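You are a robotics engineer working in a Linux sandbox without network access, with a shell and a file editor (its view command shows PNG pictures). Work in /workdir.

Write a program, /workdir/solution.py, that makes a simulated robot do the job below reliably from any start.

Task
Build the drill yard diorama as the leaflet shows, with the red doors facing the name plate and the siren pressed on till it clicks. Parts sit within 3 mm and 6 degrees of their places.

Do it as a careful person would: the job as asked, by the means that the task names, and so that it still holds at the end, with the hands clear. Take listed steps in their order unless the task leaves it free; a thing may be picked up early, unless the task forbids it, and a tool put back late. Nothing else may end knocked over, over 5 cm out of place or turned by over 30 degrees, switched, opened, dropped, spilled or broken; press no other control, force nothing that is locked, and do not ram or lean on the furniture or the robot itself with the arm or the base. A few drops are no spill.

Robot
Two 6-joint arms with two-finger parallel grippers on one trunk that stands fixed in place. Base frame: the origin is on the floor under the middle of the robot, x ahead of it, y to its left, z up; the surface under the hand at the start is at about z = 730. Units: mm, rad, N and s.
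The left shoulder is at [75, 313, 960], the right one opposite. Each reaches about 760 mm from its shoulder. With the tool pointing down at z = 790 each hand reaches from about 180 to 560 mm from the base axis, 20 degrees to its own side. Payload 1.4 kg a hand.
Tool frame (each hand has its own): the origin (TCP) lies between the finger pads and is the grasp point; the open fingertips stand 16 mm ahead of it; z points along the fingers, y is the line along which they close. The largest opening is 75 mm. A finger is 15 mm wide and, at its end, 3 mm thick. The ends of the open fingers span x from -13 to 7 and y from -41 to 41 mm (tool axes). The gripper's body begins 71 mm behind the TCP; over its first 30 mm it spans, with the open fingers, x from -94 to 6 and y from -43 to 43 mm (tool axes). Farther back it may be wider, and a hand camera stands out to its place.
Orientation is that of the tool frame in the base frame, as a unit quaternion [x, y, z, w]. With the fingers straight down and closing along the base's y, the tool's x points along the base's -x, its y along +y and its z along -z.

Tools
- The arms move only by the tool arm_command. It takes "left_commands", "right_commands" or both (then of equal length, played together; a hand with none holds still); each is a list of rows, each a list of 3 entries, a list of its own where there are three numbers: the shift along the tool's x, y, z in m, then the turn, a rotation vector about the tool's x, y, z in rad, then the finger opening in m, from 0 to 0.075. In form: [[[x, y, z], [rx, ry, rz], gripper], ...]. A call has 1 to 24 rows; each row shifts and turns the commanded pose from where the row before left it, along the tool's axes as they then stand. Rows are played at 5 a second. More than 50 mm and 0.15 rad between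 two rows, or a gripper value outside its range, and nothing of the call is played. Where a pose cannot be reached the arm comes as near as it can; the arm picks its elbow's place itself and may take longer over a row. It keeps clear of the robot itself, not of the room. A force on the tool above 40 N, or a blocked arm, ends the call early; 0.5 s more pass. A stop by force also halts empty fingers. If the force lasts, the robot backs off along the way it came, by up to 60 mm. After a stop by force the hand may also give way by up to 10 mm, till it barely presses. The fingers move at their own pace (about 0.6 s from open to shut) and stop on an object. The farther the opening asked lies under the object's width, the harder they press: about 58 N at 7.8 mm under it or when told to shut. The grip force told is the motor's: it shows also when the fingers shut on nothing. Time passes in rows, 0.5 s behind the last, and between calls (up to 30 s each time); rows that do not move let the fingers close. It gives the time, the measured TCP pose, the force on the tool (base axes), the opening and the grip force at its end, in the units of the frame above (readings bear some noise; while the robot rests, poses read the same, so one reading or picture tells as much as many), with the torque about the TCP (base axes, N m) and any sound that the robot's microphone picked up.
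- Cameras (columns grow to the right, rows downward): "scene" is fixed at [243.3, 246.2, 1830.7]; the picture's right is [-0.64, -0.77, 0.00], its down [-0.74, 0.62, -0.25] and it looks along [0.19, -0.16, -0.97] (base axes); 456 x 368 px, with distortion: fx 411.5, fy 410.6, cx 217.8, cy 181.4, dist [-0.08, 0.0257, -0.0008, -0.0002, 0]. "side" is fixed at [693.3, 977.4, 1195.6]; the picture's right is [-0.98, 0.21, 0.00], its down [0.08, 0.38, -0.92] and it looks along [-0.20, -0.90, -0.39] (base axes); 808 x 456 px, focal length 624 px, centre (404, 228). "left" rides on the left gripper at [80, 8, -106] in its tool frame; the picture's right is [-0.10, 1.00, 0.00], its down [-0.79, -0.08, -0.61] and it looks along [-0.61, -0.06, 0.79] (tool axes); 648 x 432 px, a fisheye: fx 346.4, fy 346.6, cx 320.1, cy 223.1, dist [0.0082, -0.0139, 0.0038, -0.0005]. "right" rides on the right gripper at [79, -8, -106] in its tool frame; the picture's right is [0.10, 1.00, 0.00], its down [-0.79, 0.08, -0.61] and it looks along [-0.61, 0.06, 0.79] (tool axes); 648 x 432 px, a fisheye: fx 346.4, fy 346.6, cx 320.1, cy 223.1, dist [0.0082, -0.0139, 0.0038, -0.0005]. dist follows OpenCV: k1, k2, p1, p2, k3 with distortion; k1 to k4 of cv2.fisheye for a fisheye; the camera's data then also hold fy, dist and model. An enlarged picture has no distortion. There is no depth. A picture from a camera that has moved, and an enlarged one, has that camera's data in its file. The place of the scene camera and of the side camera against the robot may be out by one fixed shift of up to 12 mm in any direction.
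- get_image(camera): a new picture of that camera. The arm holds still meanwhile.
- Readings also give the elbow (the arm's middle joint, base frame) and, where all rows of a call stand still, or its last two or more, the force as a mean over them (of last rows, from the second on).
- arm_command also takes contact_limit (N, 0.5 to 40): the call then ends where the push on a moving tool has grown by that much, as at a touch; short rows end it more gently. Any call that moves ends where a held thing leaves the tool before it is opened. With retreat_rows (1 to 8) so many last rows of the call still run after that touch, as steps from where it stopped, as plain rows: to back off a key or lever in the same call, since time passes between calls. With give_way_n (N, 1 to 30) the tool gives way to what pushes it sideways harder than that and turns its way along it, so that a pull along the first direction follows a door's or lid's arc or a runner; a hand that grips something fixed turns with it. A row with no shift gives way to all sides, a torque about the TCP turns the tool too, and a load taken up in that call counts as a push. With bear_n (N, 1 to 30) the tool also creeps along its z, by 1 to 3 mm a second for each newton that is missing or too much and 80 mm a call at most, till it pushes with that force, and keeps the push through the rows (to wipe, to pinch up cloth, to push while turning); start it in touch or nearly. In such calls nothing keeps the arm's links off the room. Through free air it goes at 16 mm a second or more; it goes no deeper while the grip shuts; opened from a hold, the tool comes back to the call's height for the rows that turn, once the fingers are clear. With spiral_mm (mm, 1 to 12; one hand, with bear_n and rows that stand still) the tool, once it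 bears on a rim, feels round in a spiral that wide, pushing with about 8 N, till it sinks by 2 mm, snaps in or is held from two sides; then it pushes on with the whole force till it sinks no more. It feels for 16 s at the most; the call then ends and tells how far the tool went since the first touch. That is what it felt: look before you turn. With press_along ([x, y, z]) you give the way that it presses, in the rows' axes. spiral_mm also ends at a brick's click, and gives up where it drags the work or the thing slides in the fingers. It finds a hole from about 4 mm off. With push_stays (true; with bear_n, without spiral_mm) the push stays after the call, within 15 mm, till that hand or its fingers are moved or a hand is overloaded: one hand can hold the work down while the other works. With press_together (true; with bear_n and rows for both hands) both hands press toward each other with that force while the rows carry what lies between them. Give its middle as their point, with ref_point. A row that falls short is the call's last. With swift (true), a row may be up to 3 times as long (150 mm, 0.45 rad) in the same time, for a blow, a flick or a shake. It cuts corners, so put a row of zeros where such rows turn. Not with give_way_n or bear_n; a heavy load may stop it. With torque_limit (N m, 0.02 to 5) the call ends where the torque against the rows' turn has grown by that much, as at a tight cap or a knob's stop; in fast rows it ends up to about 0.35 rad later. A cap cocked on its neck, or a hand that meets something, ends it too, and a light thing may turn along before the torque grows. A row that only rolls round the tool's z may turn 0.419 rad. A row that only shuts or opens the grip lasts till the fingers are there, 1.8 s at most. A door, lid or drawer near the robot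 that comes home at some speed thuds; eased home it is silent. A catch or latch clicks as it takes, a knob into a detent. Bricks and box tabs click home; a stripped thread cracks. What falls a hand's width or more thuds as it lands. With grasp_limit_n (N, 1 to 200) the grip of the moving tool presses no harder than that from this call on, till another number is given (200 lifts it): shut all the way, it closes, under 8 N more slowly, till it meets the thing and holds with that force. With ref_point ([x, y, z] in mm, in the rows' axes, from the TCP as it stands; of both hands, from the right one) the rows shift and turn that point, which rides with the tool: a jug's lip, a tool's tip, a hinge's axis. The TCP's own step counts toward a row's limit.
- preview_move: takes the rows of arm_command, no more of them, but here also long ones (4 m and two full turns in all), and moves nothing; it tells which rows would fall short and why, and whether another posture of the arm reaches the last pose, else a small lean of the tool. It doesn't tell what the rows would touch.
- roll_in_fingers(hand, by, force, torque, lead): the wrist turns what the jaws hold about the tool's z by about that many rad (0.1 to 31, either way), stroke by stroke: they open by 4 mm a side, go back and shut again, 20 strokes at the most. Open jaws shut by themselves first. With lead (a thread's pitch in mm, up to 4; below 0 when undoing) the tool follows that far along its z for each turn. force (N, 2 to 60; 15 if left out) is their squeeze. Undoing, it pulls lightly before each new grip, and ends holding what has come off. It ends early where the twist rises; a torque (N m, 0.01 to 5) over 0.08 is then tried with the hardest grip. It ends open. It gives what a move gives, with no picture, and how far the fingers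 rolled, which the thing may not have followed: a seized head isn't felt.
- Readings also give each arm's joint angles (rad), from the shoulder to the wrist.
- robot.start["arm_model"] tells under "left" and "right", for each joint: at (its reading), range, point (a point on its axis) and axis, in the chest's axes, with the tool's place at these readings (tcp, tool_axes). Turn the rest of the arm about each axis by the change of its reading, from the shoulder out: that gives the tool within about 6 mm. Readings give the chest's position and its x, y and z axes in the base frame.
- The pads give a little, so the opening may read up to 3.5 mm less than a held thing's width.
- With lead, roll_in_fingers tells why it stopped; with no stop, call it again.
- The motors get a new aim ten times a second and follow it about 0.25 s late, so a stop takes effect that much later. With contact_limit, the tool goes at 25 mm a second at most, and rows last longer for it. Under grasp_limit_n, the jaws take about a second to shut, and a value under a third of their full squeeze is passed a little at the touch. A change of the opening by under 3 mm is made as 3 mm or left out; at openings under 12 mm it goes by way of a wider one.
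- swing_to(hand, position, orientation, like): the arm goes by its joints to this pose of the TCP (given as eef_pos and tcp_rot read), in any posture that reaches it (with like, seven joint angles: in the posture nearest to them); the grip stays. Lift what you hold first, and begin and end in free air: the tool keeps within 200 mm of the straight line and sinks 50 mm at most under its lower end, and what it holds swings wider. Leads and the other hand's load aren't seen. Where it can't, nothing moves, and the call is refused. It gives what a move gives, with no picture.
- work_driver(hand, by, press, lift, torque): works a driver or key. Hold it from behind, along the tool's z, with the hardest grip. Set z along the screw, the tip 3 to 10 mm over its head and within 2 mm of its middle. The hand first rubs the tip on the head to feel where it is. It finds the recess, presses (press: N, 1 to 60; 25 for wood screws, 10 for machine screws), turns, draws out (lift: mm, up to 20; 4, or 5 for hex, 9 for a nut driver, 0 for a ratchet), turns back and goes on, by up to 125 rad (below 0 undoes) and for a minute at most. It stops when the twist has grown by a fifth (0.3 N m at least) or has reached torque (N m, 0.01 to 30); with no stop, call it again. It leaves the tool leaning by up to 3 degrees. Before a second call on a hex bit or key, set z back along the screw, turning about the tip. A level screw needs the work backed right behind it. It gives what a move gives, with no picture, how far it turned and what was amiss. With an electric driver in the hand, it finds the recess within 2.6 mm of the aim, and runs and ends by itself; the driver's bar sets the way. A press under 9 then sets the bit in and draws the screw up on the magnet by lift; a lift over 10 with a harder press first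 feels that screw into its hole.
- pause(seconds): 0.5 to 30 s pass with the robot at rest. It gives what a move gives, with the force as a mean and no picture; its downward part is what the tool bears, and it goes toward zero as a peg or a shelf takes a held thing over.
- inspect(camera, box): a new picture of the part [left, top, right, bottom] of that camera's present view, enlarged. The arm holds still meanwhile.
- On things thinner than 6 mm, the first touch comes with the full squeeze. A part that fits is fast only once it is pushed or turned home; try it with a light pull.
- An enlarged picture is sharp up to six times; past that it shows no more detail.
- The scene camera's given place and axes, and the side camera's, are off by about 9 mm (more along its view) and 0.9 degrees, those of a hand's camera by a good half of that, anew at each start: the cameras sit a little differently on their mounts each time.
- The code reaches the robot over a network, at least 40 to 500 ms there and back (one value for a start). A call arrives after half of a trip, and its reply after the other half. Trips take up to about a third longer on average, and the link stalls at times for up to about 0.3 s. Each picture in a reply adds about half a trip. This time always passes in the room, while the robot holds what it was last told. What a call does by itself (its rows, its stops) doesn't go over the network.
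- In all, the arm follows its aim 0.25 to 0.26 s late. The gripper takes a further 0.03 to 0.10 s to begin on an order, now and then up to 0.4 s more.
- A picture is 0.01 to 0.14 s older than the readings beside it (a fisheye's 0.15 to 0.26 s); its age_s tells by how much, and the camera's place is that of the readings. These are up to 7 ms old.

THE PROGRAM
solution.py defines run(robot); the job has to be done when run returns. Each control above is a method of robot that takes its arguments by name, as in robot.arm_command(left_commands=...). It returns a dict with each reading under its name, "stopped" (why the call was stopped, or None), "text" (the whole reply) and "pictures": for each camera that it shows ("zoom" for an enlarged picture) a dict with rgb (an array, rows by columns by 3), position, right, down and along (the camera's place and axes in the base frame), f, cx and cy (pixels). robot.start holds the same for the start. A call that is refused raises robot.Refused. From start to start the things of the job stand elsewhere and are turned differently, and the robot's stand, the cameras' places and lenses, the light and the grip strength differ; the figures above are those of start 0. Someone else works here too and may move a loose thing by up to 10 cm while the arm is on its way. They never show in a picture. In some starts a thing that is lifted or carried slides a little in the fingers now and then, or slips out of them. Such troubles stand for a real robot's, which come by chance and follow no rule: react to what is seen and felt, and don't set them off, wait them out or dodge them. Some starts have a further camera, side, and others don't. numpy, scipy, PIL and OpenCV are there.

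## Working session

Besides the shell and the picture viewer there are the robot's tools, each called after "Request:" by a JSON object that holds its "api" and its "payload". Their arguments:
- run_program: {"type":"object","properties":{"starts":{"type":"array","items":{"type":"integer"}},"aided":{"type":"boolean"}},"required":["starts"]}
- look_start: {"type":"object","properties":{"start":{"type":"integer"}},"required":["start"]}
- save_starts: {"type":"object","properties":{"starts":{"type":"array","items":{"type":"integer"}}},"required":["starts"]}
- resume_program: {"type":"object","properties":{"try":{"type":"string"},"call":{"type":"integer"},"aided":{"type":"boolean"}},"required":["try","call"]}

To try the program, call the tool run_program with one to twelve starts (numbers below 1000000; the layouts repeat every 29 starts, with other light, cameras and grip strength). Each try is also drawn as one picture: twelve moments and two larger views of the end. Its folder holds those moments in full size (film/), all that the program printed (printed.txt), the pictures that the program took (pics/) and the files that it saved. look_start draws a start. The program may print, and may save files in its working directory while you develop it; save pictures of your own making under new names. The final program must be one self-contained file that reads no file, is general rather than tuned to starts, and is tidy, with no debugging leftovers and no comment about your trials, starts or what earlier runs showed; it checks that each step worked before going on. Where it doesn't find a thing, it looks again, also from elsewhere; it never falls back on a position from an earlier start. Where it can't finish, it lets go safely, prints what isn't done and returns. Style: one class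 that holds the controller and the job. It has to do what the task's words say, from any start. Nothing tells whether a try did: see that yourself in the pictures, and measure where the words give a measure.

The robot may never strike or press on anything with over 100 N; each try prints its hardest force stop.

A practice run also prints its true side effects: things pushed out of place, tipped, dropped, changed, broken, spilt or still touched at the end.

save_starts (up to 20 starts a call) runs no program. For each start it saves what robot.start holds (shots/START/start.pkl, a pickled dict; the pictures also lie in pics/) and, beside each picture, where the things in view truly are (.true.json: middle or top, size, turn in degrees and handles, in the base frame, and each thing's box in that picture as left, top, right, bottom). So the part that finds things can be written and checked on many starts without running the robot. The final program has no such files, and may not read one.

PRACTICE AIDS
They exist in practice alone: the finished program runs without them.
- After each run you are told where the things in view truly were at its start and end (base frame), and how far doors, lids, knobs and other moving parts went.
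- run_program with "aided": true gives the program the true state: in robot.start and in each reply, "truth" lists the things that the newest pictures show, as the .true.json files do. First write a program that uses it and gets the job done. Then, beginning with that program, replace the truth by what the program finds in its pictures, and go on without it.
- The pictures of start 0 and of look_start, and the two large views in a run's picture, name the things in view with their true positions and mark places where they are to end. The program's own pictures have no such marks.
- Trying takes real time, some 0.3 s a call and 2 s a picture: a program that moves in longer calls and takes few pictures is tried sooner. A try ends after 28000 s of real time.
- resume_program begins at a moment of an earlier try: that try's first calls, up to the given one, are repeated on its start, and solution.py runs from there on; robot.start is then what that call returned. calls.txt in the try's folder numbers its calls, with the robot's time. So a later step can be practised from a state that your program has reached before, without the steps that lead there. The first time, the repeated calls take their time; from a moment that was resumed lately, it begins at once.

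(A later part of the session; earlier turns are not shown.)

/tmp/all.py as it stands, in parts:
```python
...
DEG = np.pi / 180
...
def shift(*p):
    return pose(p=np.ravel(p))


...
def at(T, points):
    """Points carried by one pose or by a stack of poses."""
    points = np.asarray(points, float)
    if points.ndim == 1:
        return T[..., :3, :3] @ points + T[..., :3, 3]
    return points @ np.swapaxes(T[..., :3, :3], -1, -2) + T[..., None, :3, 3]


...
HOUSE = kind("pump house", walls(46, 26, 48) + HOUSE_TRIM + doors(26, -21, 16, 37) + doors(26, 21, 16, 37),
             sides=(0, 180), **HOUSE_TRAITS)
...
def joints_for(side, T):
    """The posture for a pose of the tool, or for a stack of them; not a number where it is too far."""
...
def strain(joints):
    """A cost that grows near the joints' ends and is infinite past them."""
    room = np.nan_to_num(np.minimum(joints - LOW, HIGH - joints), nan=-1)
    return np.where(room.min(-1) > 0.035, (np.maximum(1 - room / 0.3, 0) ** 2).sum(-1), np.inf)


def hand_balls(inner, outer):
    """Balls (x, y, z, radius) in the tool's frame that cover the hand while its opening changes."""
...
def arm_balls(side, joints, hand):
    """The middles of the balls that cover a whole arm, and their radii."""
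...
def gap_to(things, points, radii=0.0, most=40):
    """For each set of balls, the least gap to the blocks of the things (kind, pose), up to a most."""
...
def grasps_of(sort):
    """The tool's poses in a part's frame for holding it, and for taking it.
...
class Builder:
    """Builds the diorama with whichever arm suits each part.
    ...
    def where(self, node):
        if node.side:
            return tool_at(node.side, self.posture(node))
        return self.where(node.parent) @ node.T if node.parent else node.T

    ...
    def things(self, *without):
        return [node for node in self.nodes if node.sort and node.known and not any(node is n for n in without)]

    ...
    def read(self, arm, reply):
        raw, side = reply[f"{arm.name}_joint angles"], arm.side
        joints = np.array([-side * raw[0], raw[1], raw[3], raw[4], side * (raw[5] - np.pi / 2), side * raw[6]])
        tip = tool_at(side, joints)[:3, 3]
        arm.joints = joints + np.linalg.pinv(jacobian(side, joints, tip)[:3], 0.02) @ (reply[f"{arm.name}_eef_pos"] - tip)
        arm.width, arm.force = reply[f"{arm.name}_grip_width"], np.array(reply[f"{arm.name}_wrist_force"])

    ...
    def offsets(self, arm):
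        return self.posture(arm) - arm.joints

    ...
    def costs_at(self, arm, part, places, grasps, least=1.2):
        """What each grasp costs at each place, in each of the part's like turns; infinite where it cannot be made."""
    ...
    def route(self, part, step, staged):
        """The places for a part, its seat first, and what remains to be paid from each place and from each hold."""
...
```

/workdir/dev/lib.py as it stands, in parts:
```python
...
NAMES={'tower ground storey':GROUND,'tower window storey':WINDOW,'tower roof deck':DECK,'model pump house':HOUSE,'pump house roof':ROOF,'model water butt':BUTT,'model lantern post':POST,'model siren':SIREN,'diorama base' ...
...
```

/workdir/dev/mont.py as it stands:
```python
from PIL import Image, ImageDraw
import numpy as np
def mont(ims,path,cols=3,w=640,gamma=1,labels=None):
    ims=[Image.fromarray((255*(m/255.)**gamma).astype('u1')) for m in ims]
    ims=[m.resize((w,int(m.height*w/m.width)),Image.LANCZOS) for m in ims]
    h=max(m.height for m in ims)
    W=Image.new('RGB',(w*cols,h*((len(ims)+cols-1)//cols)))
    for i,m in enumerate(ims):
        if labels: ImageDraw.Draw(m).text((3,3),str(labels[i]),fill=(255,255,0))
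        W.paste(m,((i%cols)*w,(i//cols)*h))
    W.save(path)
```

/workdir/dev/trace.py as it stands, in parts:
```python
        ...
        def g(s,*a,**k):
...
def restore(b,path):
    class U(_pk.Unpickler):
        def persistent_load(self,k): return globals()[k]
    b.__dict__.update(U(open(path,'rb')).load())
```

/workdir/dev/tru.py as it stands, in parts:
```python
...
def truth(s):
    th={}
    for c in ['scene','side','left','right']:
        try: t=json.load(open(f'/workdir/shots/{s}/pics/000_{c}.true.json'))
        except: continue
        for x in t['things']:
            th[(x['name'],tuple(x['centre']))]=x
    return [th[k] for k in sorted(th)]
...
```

View /tmp/s.png

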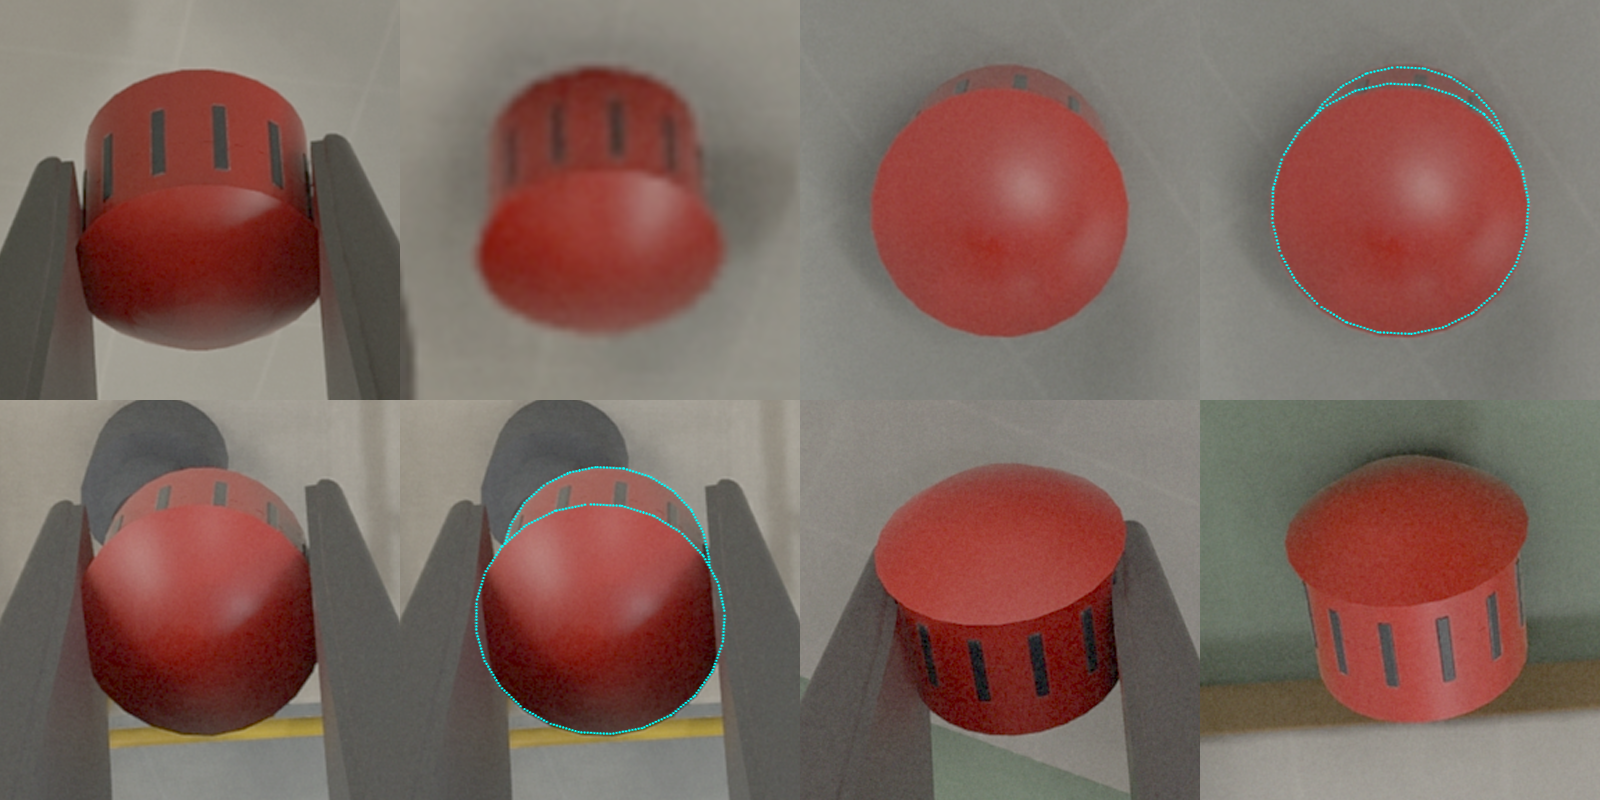

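```bash
cd /workdir; grep -E "found|walk|pick|\->" runs/016_start0/trace.txt | cut -c1-200 | sed -n '2,9p'; ls runs/016_start0 | grep state | tail -3; echo == 8;  sed -n '/ pick /,$p' runs/016_start8/trace.txt | cut -c1-140 | awk '/put /{c++} c>=1' | head -22; echo == 9; sed -n '/^208/,$p' runs/016_start9/trace.txt | grep -E "found|!!" | cut -c1-140 | head -8
```

```text
 25    45  pick water butt water butt
 25    45   plan_pick water butt water butt 
 25    45     -> right at [ 416.4 -279.6  722.1] pinch [ 0.  0. 25.] tilt 24 
 33    60   grip 0 -> 28.3
 36    61     -> board [ 454.5 -126.9  734.7] tilt 20
 50    79    grip 50 -> 50.4
 53    81  pick water butt water butt
 53    81   plan_pick water butt water butt 
state_089.pk
state_090.pk
state_091.pk
== 8
 35    76  put right water butt
 35    76   plan_put right water butt
 35    76     -> board [ 336.4 -334.8  750. ] tilt 1
 38    90   see right base 0.40/132 3.4mm 0.4d; board 0.39/247 0.9mm 0.2d
 39    90   see right board 0.68/29 0.0mm 0.0d; water  0.49/231 0.0mm 1.5d
 39    90   aim right 
 41    93    see right base 0.37/138 0.9mm 0.1d; board 0.39/246 0.4mm 0.1d
 42    93    see right board 0.70/27 0.0mm 0.0d; water  0.49/233 0.0mm 1.3d
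 42    93      miss [-2.6  1.7  0.5] [ 0.  -0.   0.1] 1.8 step [ 7  0  0 10  0 -6]
 44    96    see right base 0.38/142 0.6mm 0.1d; board 0.38/247 0.5mm 0.1d
 45    96    see right board 0.70/29 0.1mm 0.0d; water  0.49/231 0.0mm 0.8d
 45    96      miss [-0.3  0.8  0.4] [0.  0.  0.4] 0.6 step [3 0 0 4 0 4]
 45    96   lower right 
 47   100    see right base 0.41/163 0.4mm 0.1d; board 0.39/246 0.7mm 0.2d
 48   100    see right board 0.71/26 0.2mm 0.0d; water  0.49/230 0.1mm 0.7d
 48   100      misfit [-1.6 -1.4 -3.4] 0.3d
 48   100   release right board
 50   104    grip 50 -> 50.1
 52   106    see right base 0.29/145 0.7mm 0.2d; water  0.45/237 1.9mm 5.5d
 52   106    reconsider right water butt
 53   106  pick water butt water butt
 53   106   plan_pick water butt water butt 
== 9
208   343   !! RuntimeError('the left arm was stopped: stopped in row 2 (left hand): the held thing left the tool; the commanded pose is now
212   351   !! RuntimeError('the storey is not where it was')
247   421   !! RuntimeError('the left arm was stopped: stopped in row 2 (left hand): the held thing left the tool; the commanded pose is now
253   437   !! RuntimeError('the storey is not where it was')
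258   452   found ('storey', [538, 247, 760], -0.95)
260   458   !! RuntimeError('the storey is not where it was')
263   465   found ('storey', [539, 255, 770], -0.96)
265   471   !! RuntimeError('the storey is not where it was')grep: warning: stray \ before -
```

```bash
cd /workdir/dev; cat > st.py <<'E'
exec(open('/workdir/dev/lib.py').read())
exec('import zlib'+open('/workdir/dev/show.py').read().split("if __name__")[0].split('import zlib')[1])
exec(open('/workdir/dev/trace.py').read())
def state(run,n):
    b=Builder.__new__(Builder); restore(b,'/workdir/runs/%s/state_%03d.pk'%(run,n)); return b
E
cat > t13.py <<'E'
exec(open('st.py').read())
n=int(sorted(glob.glob('/workdir/runs/016_start0/state*'))[-1][-6:-3]); b=state('016_start0',n); p=b.parts[1]; g=grasps_of(p.sort); T=b.where(p)
print(p.sort is HOUSE,at(T,p.sort.middle),np.arctan2(T[1,0],T[0,0])/DEG,np.arccos(T[2,2])/DEG,'base',b.where(b.base)[:3,3])
for arm in b.arms:
    tools=(T@p.sort.turns[:,None]@g.takes).reshape(-1,4,4); off=b.offsets(arm); ok=tools[:,2,2]<0.1; print(arm.name,off/DEG,len(tools))
    for U in (tools,tools@shift(0,0,-45),shift(0,0,24)@tools): ok&=np.isfinite(strain(joints_for(arm.side,U)-off)); print(ok.sum())
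    if not ok.any(): continue
    tools=tools[ok]; q=joints_for(arm.side,tools); P=arm_balls(arm.side,q,hand_balls(52,72))
    G={t.sort.name+str(i):gap_to([(t.sort,b.where(t))],*P) for i,t in enumerate(b.things(p))}; m=np.min(list(G.values()),0)
    for i in np.argsort(-m)[:3]: print(tools[i,:3,2],(q[i]-off),{k:round(float(v[i]),1) for k,v in G.items() if v[i]<8})
    c=b.costs_at(arm,p,T[None],g.takes); print('finite',np.isfinite(c).sum())
r=b.route(p,b.steps[1],True); print(len(r.places),np.isfinite(r.remaining).sum(),np.isfinite(r.onward).sum(1))
E
python3 t13.py
```

```text
True [675.3  163.4  759.58] -106.22232717080858 12.580945701920662 base [507.91 117.08 732.84]
left [ 1.22  0.68  0.62  1.68  1.66 -2.52] 6346
16
15
14
[ 0.64  0.66 -0.4 ] [-0.52  1.42  0.57  0.53  1.05  1.16] {'board1': -13.5, 'table2': -4.5, 'base3': -28.1, 'water butt5': -12.6}
[ 0.66  0.7  -0.27] [-0.54  1.43  0.67  0.32  1.18  1.07] {'board1': -33.2, 'table2': -24.2, 'base3': -12.8, 'water butt5': 1.2}
[ 0.64  0.72 -0.28] [-0.52  1.48  0.55  0.37  1.18  0.89] {'board1': -35.1, 'table2': -26.1, 'base3': -10.8}
finite 0
right [ 2.61  0.6  -0.05 -2.41 -1.71  0.8 ] 6346
25
25
25
[ 0.6   0.76 -0.26] [ 0.46  1.61  0.47 -0.2   0.41 -0.39] {'board1': -26.5, 'table2': -17.5, 'base3': -19.5, 'water butt5': -3.9}
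[ 0.64  0.66 -0.4 ] [ 0.54  1.53  0.49 -0.01  0.23  0.24] {'board1': -13.5, 'table2': -4.5, 'base3': -28.1, 'water butt5': -12.6}
[ 0.61  0.74 -0.27] [ 0.47  1.56  0.56 -0.23  0.38 -0.24] {'board1': -30.6, 'table2': -21.6, 'base3': -15.3, 'water butt5': -0.9}
finite 0
85 81 [278 294]
```

```bash
cd /workdir/dev; python3 - <<'E'
exec(open('lib.py').read())
for k in range(29):
    tr=tru.truth(k); B=[t for t in tr if t['name']=='diorama base'][0]['centre']
    x=['%s%s y%.0f t%.0f'%(t['name'].split()[-1][:5],(np.array(t['centre'])-(B[0],0,0)).astype(int).tolist(),t['yaw'],t['tilt']) for t in tr if t['name'] in NAMES and t['tilt']>1]
    if x: print(k,int(B[0]),*x)
E
sed -n '/^ 53 /,$p' ../runs/016_start8/trace.txt | cut -c1-130 | grep -v " miss" | head -14; python3 show.py 016_start8 38 52 cols=2 w=750
```

```text
0 512 house[168, 145, 766] y-108 t13 roof[-162, -110, 752] y-128 t10 store[173, 310, 766] y-157 t12
1 412 butt[-65, -303, 744] y-180 t90
2 412 store[178, 145, 765] y-38 t10
3 512 house[201, -180, 763] y113 t11
4 462 house[20, -301, 763] y6 t13 siren[-177, -104, 740] y-89 t86 store[177, 161, 765] y-114 t11
6 462 store[-175, 235, 766] y18 t12
8 462 butt[-40, -408, 744] y6 t90 store[-27, 408, 765] y41 t9
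9 412 house[173, -198, 765] y7 t9 roof[-164, -57, 752] y157 t9
10 412 store[-172, 248, 766] y-89 t16
11 412 house[175, -306, 765] y6 t9 store[-170, 156, 766] y-119 t12
12 412 roof[-169, -18, 751] y179 t9
13 412 house[52, -344, 765] y119 t8 butt[-55, -356, 744] y-11 t90 store[-28, 447, 766] y-138 t11
15 412 house[188, -294, 764] y-160 t7
17 462 house[169, -201, 766] y113 t11 store[-173, 266, 766] y55 t11 deck[-164, 54, 754] y99 t16
18 412 house[196, -171, 763] y-155 t6
19 412 house[84, -349, 764] y-100 t8
20 462 house[177, -31, 764] y89 t14 roof[-164, -184, 752] y154 t9
21 462 store[188, -16, 764] y-7 t11
24 412 store[81, 451, 765] y30 t10
25 462 house[-22, -296, 764] y-158 t9 store[172, 278, 766] y-125 t11
26 462 house[168, -166, 766] y-113 t12 store[-173, 288, 766] y-93 t15 store[79, 506, 765] y-150 t9
27 412 house[154, -297, 764] y73 t7
28 462 house[182, -36, 763] y-85 t11 roof[-164, 12, 752] y106 t12 store[174, 338, 765] y177 t14
 53   106  pick water butt water butt
 53   106   plan_pick water butt water butt 
 53   106     -> right at [ 334.2 -337.5  746.7] pinch [ 0.  0. 25.] tilt 37 
 55   111   see right base 0.39/33 1.3mm 0.2d; board 0.67/243 2.8mm 0.4d; water  0.49/253 2.4mm 4.9d
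 55   111   reconsider right water butt
 58   115   see right board 0.66/240 3.5mm 0.5d; water  0.42/248 1.0mm 2.8d
 60   120   grip 0 -> 28.1
 62   122   see right 
 63   122   see right water  0.54/245 0.9mm 12.2d
 63   122  put right water butt
 63   122   plan_put right water butt
 63   122     -> base [ 492.5 -106.   749.9] tilt 57
 65   129   see right base 0.38/209 2.8mm 0.3d; NO roof d 0.16/65 0.2mm 0.1d
 66   129   see right base 0.41/197 0.3mm 0.0d; water  0.49/255 4.2mm 2.7d
```

View /tmp/s.png

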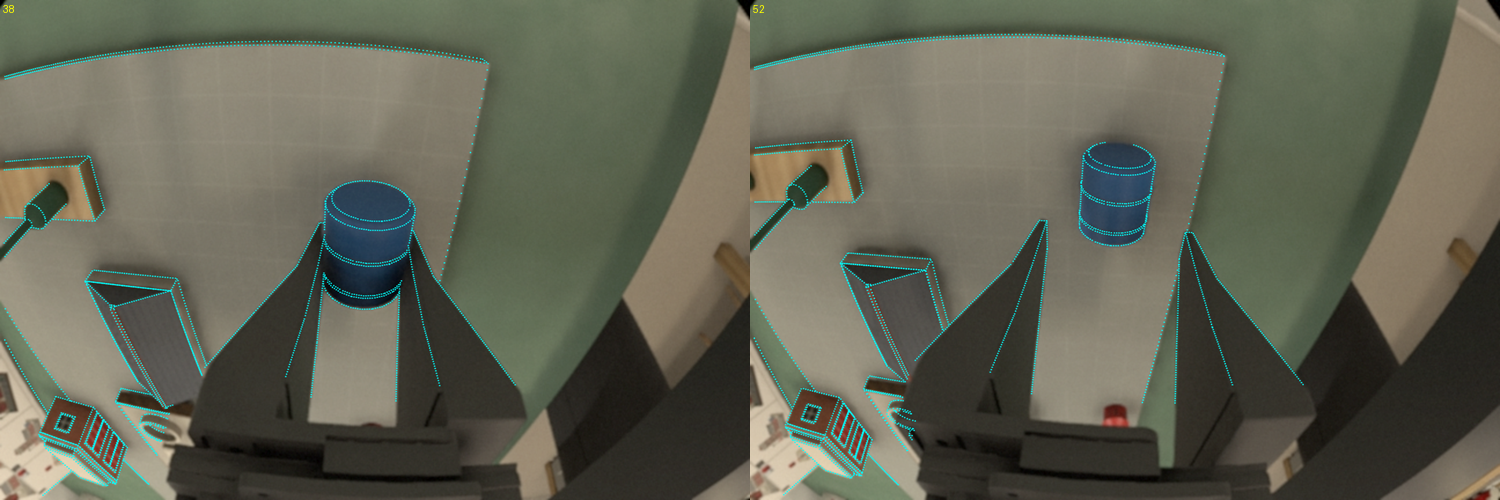

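```bash
cd /workdir; wc -l src/*.py; cat src/a_geom.py src/b_shapes.py src/b_things.py
```

```text
   95 src/a_geom.py
   54 src/b_shapes.py
  173 src/b_things.py
  311 src/c_vision.py
  143 src/d_arm.py
  117 src/e_belief.py
  182 src/f_motion.py
  315 src/g_look.py
   99 src/h_plan.py
  163 src/i_hands.py
   98 src/j_job.py
    4 src/z_run.py
 1754 total
import functools
import itertools
from types import SimpleNamespace as Bag

import cv2
import numpy as np
from scipy.linalg import block_diag
from scipy.spatial import ConvexHull
from scipy.spatial.transform import Rotation

# ---------------------------------------------------------------- poses

X, Y, Z = np.eye(3)
DEG = np.pi / 180


def turn(vector):
    return cv2.Rodrigues(np.asarray(vector, float))[0]


def turn_of(R):
    return Rotation.from_matrix(R[:3, :3]).as_rotvec()


def pose(R=np.eye(3), p=(0, 0, 0)):
    T = np.eye(4)
    T[:3, :3], T[:3, 3] = R, p
    return T


def shift(*p):
    return pose(p=np.ravel(p))


def skew(v):
    return np.cross(np.eye(3), v)


def spin(axis, angles):
    """The pose, or the stack of poses, turned about a unit axis."""
    angles, K = np.asarray(angles, float)[..., None, None], np.pad(skew(axis), (0, 1))
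    return np.eye(4) + np.sin(angles) * K + (1 - np.cos(angles)) * (K @ K)


def inv(T):
    """The inverse of one pose or of a stack of poses."""
    out = np.zeros_like(T)
    out[..., :3, :3] = np.swapaxes(T[..., :3, :3], -1, -2)
    out[..., :3, 3:] = -out[..., :3, :3] @ T[..., :3, 3:]
    out[..., 3, 3] = 1
    return out


def at(T, points):
    """Points carried by one pose or by a stack of poses."""
    points = np.asarray(points, float)
    if points.ndim == 1:
        return T[..., :3, :3] @ points + T[..., :3, 3]
    return points @ np.swapaxes(T[..., :3, :3], -1, -2) + T[..., None, :3, 3]


def about(pivot, twist):
    """The motion that turns by twist[3:] about a point and shifts it by twist[:3]."""
    R = turn(twist[3:])
    return pose(R, pivot - R @ pivot + twist[:3])


def twist_between(A, B):
    """Shift and turn, in the outer frame's axes, that take pose A to pose B."""
    return np.r_[B[:3, 3] - A[:3, 3], turn_of(B[:3, :3] @ A[:3, :3].T)]


def close(A, B, mm, degrees):
    twist = twist_between(A, B)
    return norm(twist[:3]) < mm and norm(twist[3:]) < degrees * DEG


def blend(A, B, share):
    return about(A[:3, 3], twist_between(A, B) * share) @ A


def norm(v):
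    return np.linalg.norm(v, axis=-1)


def unit(v):
    return v / (norm(v)[..., None] + 1e-12)


def spread(mm, degrees, R=np.eye(3)):
    """The covariance of a twist, from its deviations along and about the axes R."""
    axes = np.kron(np.eye(2), R)
    return axes @ np.diag(np.r_[np.ones(3) * mm, np.ones(3) * degrees * DEG] ** 2) @ axes.T


# ---------------------------------------------------------------- shapes (mm)

BRICK, TILE, CREAM, DOOR = (146, 83, 62), (138, 73, 57), (218, 207, 190), (150, 46, 40)
PANE, SLATE, ROAD, PAVING = (57, 57, 54), (79, 81, 86), (100, 100, 101), (184, 177, 163)
WOOD, PINE, YELLOW, WHITE = (90, 63, 41), (178, 146, 98), (200, 165, 75), (225, 220, 205)
BLUE, RED, GREEN, BAND = (56, 88, 135), (190, 55, 50), (55, 82, 62), (175, 155, 135)
GREY, CLOTH, IRON, GLASS = (143, 143, 136), (95, 118, 99), (68, 69, 72), (220, 205, 152)
STONE, BRASS, PAPER, CARBON = (170, 160, 143), (150, 115, 45), (220, 210, 195), (52, 52, 52)


def solid(points, colour, top=None, hole=False):
    """A convex piece: its planes with their colours, and its edges with the normals beside them."""
    points = np.asarray(points, float)
    hull = ConvexHull(points)
    _, first, face = np.unique(hull.equations.round(4) + 0.0, axis=0, return_index=True, return_inverse=True)
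    planes = hull.equations[first]
    edges = [(*np.intersect1d(hull.simplices[i], hull.simplices[j]), face[i], face[j])
             for i, row in enumerate(hull.neighbors) for j in row if face[i] < face[j]]
    a, b, left, right = np.array(edges).T
    colours = np.where(planes[:, 2:3] * (-1 if hole else 1) > 0.99, top or colour, colour)
    return Bag(points=points, planes=planes, colours=colours, hole=hole, ends=(a, b),
               edges=np.stack([points[a], points[b], planes[left, :3], planes[right, :3]], 1))


def loft(levels, colour, centre=(0, 0), **more):
    """A piece with rectangular cross sections: (z, half length, half width) each."""
    return solid([(centre[0] + i * x, centre[1] + j * y, z)
                  for z, x, y in levels for i in (-1, 1) for j in (-1, 1)], colour, **more)


def box(xs, ys, zs, colour, **more):
    return solid(list(itertools.product(xs, ys, zs)), colour, **more)


def lathe(levels, colour, centre=(0, 0), sides=24, **more):
    """A round piece: (z, radius) each."""
    angles = np.arange(sides) * 2 * np.pi / sides
    return solid([(centre[0] + r * np.cos(a), centre[1] + r * np.sin(a), z)
                  for z, r in levels for a in angles], colour, **more)


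def shape(pieces):
    """Pieces joined into one thing; those marked as holes are cut out of the others."""
    counts = [len(p.planes) for p in pieces]
    points = np.vstack([p.points for p in pieces])
    edges = np.vstack([p.edges for p in pieces])
    hole = np.array([p.hole for p in pieces])
    return Bag(planes=np.vstack([p.planes for p in pieces]), colours=np.vstack([p.colours for p in pieces]),
               starts=np.cumsum([0] + counts[:-1]), owner=np.repeat(np.arange(len(pieces)), counts),
               hole=hole, edges=edges, sharp=(edges[:, 2] * edges[:, 3]).sum(1) < 0.88,
               hollow=np.repeat(hole, [len(p.edges) for p in pieces]),
               low=points.min(0), high=points.max(0), pieces=pieces)


# ---------------------------------------------------------------- the kit (mm)
# Each thing's origin is the middle of its underside; doors and name plate face its -y.

TABLE_Z, BOARD_HEIGHT, BASE_HEIGHT, PLUG_HEIGHT = 730, 9, 14, 8
TOWER_SITE, HOUSE_SITE, BUTT_SITE = (-72, 24), (28, 26), (104, 34)
POST_SITES, HOLDER_SITES = ((-108, -46), (108, -46)), ((320, 30), (320, 90))
PINCH = np.array([0.5, 0, 13])  # the spot between the fingertips, in the tool's frame
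DOWN = pose(np.diag([-1.0, 1, -1]))
FINGER = ((16, -6, 0, 2.8), (-9, -29, 0.8, 7.2), (-30, -48, 2, 16), (-50, -80, 4.3, 24.4), (-60, -90, 4.3, 24.4))
FINGER_FRONT = 6.5  # with FINGER's z, x of the back edge, inner and outer face


def plug(z, x, y, centre=(0, 0)):
    return loft([(z, x, y), (z + PLUG_HEIGHT - 2, x, y), (z + PLUG_HEIGHT, x - 2, y - 2)], CREAM, centre)


def recess(x, y):
    return loft([(0, x, y), (PLUG_HEIGHT, x, y)], BRICK, hole=True)


def walls(x, y, z):
    return [loft([(0, x, y), (z - 4, x, y)], BRICK), loft([(z - 4, x, y), (z, x, y)], BAND),
            loft([(z - 1, x - 0.7, y - 0.7), (z + 0.05, x - 0.7, y - 0.7)], TILE),
            plug(z, x - 6.3, y - 6.3), recess(x - 5.8, y - 5.8)]


def framed(face, depth, xs, zs, colour):
    """A window or door leaf in its frame, on the wall that lies so many quarter turns from the front."""
    def sheet(rim, proud, paint):
        corners = itertools.product((xs[0] + rim, xs[1] - rim), (1 - depth, -depth - proud),
                                    (zs[0] and zs[0] + rim, zs[1] - rim))
        return solid(at(spin(Z, face * np.pi / 2), list(corners)), paint)
    return [sheet(0, 0.05, CREAM), sheet(1.3, 0.1, colour)]


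def doors(depth, middle, half, height):
    return [piece for xs in ((-half, 0.7), (-0.7, half))
            for piece in framed(0, depth, np.add(xs, middle), (0, height), DOOR)]


def base_pieces():
    z = BASE_HEIGHT
    pieces = [loft([(0, 130, 70), (z - 0.1, 130, 70)], WOOD), box((-42, 42), (-70.2, -69), (1.5, 11), BRASS),
              box((-128.7, 128.7), (-7.4, 68.7), (z - 1, z), PAVING),
              box((-128.7, 128.7), (-68.7, -7.4), (z - 1, z), ROAD),
              plug(z, 21.7, 21.7, TOWER_SITE), plug(z, 39.7, 19.7, HOUSE_SITE),
              lathe([(z, 19), (z + 8, 19)], CREAM, BUTT_SITE),
              lathe([(z + 0.01, 15.7), (z + 8, 15.7)], PAVING, BUTT_SITE, hole=True)]
    for site in POST_SITES:
        pieces += [lathe([(z, 10.9), (z + 3, 10.9)], CREAM, site), lathe([(5, 7.4), (z + 3, 7.4)], PANE, site, hole=True)]
    pieces += [box((x - 0.7, x + 0.7), (-63.5, -10.8), (z - 1, z + 0.05), WHITE) for x in (-13, 28.1, 69.2)]
    pieces += [solid([(x + dx + side, y, h) for dx, y in ((0, -13.5), (10, -40.3))
                      for side in (-0.7, 0.7) for h in (z - 1, z + 0.05)], YELLOW)
               for x in -92.8 + 9.1 * np.arange(6)]
    return pieces


@functools.cache
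def fingers(opening):
    """A gripper's two fingers and its body, in the tool's frame."""
    pieces = [solid([(x, side * (opening / 2 + y), z) for z, back, *faces in pair
                     for x in (back, FINGER_FRONT) for y in faces], CARBON)
              for side in (-1, 1) for pair in zip(FINGER, FINGER[1:])]
    form = shape(pieces + [box((-90, FINGER_FRONT), (-43, 43), (-90, -55), CARBON)])
    level = form.edges[:, :2, 2]
    form.edges, form.sharp, form.hollow = (
        values[(level.max(1) > -50) & ((level[:, 0] != level[:, 1]) | (level[:, 0] == FINGER[0][0]))]
        for values in (form.edges, form.sharp, form.hollow))
    return form


def kind(name, pieces, blocks=None, turns=1, key=None, rests=(), width=None, spots=(), sides=(0,), slants=(0, 0)):
    """A sort of thing.

    blocks are boxes (two corners each) that enclose it, turns is its symmetry about z and key the colour
    that gives it away. rests are its ways to lie other than upright, as an axis and degrees. The fingers
    take it across its width at the spots (x, z), from the sides (degrees about z), and at need askew by up
    to the slants (degrees about z and x).
    """
    form = shape(pieces)
    blocks = np.array(blocks or [(form.low, form.high)], float)
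    corners = np.vstack([piece.points for piece in pieces])
    rests = [spin(axis, degrees * DEG) for axis, degrees in ((Z, 0), *rests)]
    rests = [shift(0, 0, -at(rest, corners)[:, 2].min()) @ rest for rest in rests]
    counts = np.ceil((blocks[:, 1] - blocks[:, 0]) / 20).astype(int) + 1
    skin = [point for (low, high), count in zip(blocks, counts) if width
            for point in itertools.product(*map(np.linspace, low, high, count))]
    return Bag(name=name, form=form, blocks=blocks, middle=(form.low + form.high) / 2, corners=corners,
               radius=norm(form.high - form.low) / 2, skin=np.array(skin), key=key, rests=rests,
               turns=spin(Z, np.arange(turns) * 2 * np.pi / turns), round=turns == ROUND,
               width=width, spots=spots, sides=sides, slants=slants, grasps=None)


def storey(name, trim, turns):
    return kind(name, walls(28, 28, 50) + trim, [((-28, -28, 0), (28, 28, 50)), ((-22, -22, 50), (22, 22, 58))],
                turns, BRICK, [(X, 90), (X, 180)] + [(X, -90), (Y, 90), (Y, -90)] * (turns == 1), 56,
                [(0, 26), (0, 38)], range(0, 360 // turns, 90), (26, 18))


ROUND = 24
STOREY = storey("storey", [], 4)
GROUND = storey("ground storey", doors(28, 0, 12.5, 39.3), 1)
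WINDOW = storey("window storey", [p for k in range(4) for p in framed(k, 28, (-10.4, 10.4), (13.7, 38.7), PANE)], 4)
HOUSE_TRIM = [p for k in (1, 3) for p in framed(k, 46, (-9.4, 9.4), (16, 35.2), PANE)]
HOUSE_TRAITS = dict(blocks=[((-46, -26, 0), (46, 26, 48)), ((-40, -20, 48), (40, 20, 56))], key=BRICK, width=52,
                    rests=[(X, 90), (X, -90), (Y, 90), (Y, -90), (X, 180)],
                    spots=[(x, z) for x in (-36, -18, 0, 18, 36) for z in (24, 36)], slants=(26, 18))
SHELL = kind("pump house", walls(46, 26, 48) + HOUSE_TRIM, turns=2, **HOUSE_TRAITS)
HOUSE = kind("pump house", walls(46, 26, 48) + HOUSE_TRIM + doors(26, -21, 16, 37) + doors(26, 21, 16, 37),
             sides=(0, 180), **HOUSE_TRAITS)
ROOF = kind("roof", [loft([(0, 49, 29), (9.6, 49, 29)], STONE), loft([(9.6, 49, 29), (25.8, 49, 0.2)], SLATE),
                     loft([(24.5, 49, 1.3), (26.6, 49, 1.3)], TILE), recess(40.2, 20.2)],
            [((-49, -29, 0), (49, 29, 10)), ((-49, -22, 10), (49, 22, 18)), ((-49, -9, 18), (49, 9, 27))],
            2, SLATE, [(X, 150), (Y, 90)], 58, [(x, z) for x in (-32, -16, 0, 16, 32) for z in (5, 6.5, 8)],
            slants=(26, 0))
DECK = kind("roof deck", [loft([(0, 29, 29), (12, 29, 29)], STONE), recess(22.2, 22.2),
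                          lathe([(12, 6.9), (24.7, 6.9)], IRON), lathe([(24.7, 4.6), (30, 4.6), (31, 3.4)], IRON)]
            + [box(*[(-28, 28), (y - 0.9, y + 0.9)][::order], (20.8, 22.6), YELLOW)
               for order in (1, -1) for y in (-27.3, 27.3)],
            [((-29, -29, 0), (29, 29, 23)), ((-5, -5, 23), (5, 5, 31))],
            4, STONE, [(X, 90), (X, 163)], 58, [(x, z) for x in (-14, 0, 14) for z in (5.5, 7, 9)],
            slants=(26, 0))
SIREN = kind("siren", [lathe([(0, 9.5), (13.4, 9.5)], DOOR), lathe([(13.4, 10.6), (16.4, 5.8), (18, 1)], RED),
                       lathe([(0, 4.8), (7.5, 4.8)], DOOR, hole=True)],
             turns=ROUND, key=RED, rests=[(X, 85), (X, 153)], width=20,
             spots=[(0, 5.5), (0, 7), (0, 9), (0, 11), (-3, 10), (3, 10)])
BUTT = kind("water butt", [lathe([(0, 13), (2, 15), (36.2, 15), (38, 3)], BLUE)]
            + [lathe([(z - 0.6, 15.3), (z + 0.6, 15.3)], IRON) for z in (15.3, 29.8)],
            turns=ROUND, key=BLUE, rests=[(X, 90)], width=30, spots=[(0, 19), (0, 25)])
POST = kind("lantern post", [lathe([(0, 7), (30, 7), (35.2, 2.2)], GREEN, sides=16),
                             lathe([(30, 2.2), (79.1, 2.2)], GREEN, sides=16),
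                             lathe([(79.1, 3.7), (90, 6.7)], GLASS, sides=16),
                             lathe([(90, 7.5), (96.3, 1.5), (97, 1)], GREEN, sides=16)],
            turns=ROUND, key=GREEN, rests=[(X, 90)], width=14, spots=[(0, 21), (0, 24), (-2.7, 21), (2.7, 21)])
BASE = kind("base", base_pieces(), [((-130, -70, 0), (130, 70, 14.5)), ((-94, 2, 14), (123, 53, 22))])
BOARD = kind("board", [loft([(0, 380, 160), (BOARD_HEIGHT, 380, 160)], PINE, top=GREY),
                       loft([(BOARD_HEIGHT, 15, 50), (BOARD_HEIGHT + 10, 15, 50)], PINE, (320, 60))],
             [((-380, -160, -20), (380, 160, BOARD_HEIGHT)), ((305, 10, 0), (335, 110, BOARD_HEIGHT + 10))])
TABLE = kind("table", [box((-700, 545), (-260, 560), (-20, 0), CLOTH)],
             [((-700, -300, -100), (600, 600, 0)), ((545, -700, 0), (800, 600, 900))])
LEAFLET = kind("leaflet", [box((-210, 210), (0, 307), (-2, 0), PAPER)])
LEAFLET_SITE = shift(0, 233, 0) @ spin(X, 60 * DEG)  # about where it leans, in the board's frame
TRUNK = kind("trunk", [box((-100, 135), (-390, 390), (800, 905), CARBON)])
GUARD = kind("zone that the arms' controller shuns", [box((-100, 166), (-430, 430), (760, 885), CARBON)])
PARKED_HAND = kind("parked hand", [box((-120, 110), (-70, 70), (-280, 16), CARBON)])

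# The leaflet's steps: the part, the step that it stands on (or the base), its place there,
# how deep it goes in, and from how far aside it is still guided in.
STEPS = ((BUTT, None, (*BUTT_SITE, BASE_HEIGHT), 8, 2.4),
         (HOUSE, None, (*HOUSE_SITE, BASE_HEIGHT), 8, 2.2),
         (ROOF, 1, (0, 0, 48), 8, 2.2),
         (GROUND, None, (*TOWER_SITE, BASE_HEIGHT), 8, 2.2),
         (WINDOW, 3, (0, 0, 50), 8, 2.2),
         (WINDOW, 4, (0, 0, 50), 8, 2.2),
         (DECK, 5, (0, 0, 50), 8, 2.2),
         (SIREN, 6, (0, 0, 23.5), 7.5, 1.4),
         (POST, None, (*POST_SITES[0], 5), 12, 1.4),
         (POST, None, (*POST_SITES[1], 5), 12, 1.4))


def alike(sort, T, near):
    """Of the poses in which a part looks as it does at T, the one turned most like the pose near."""
    M, pitch = inv(T) @ near, 2 * np.pi / len(sort.turns)
    yaw = np.arctan2(M[1, 0] - M[0, 1], M[0, 0] + M[1, 1])
    return T @ spin(Z, yaw if sort.round else round(yaw / pitch) * pitch)


def misfit(sort, T, seat):
    """How far a part lies beside a seat and above it (mm), and how far it is turned from it (degrees)."""
    twist = twist_between(alike(sort, seat, T), T)
    return norm(twist[:2]), twist[2], norm(twist[3:]) / DEG
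```

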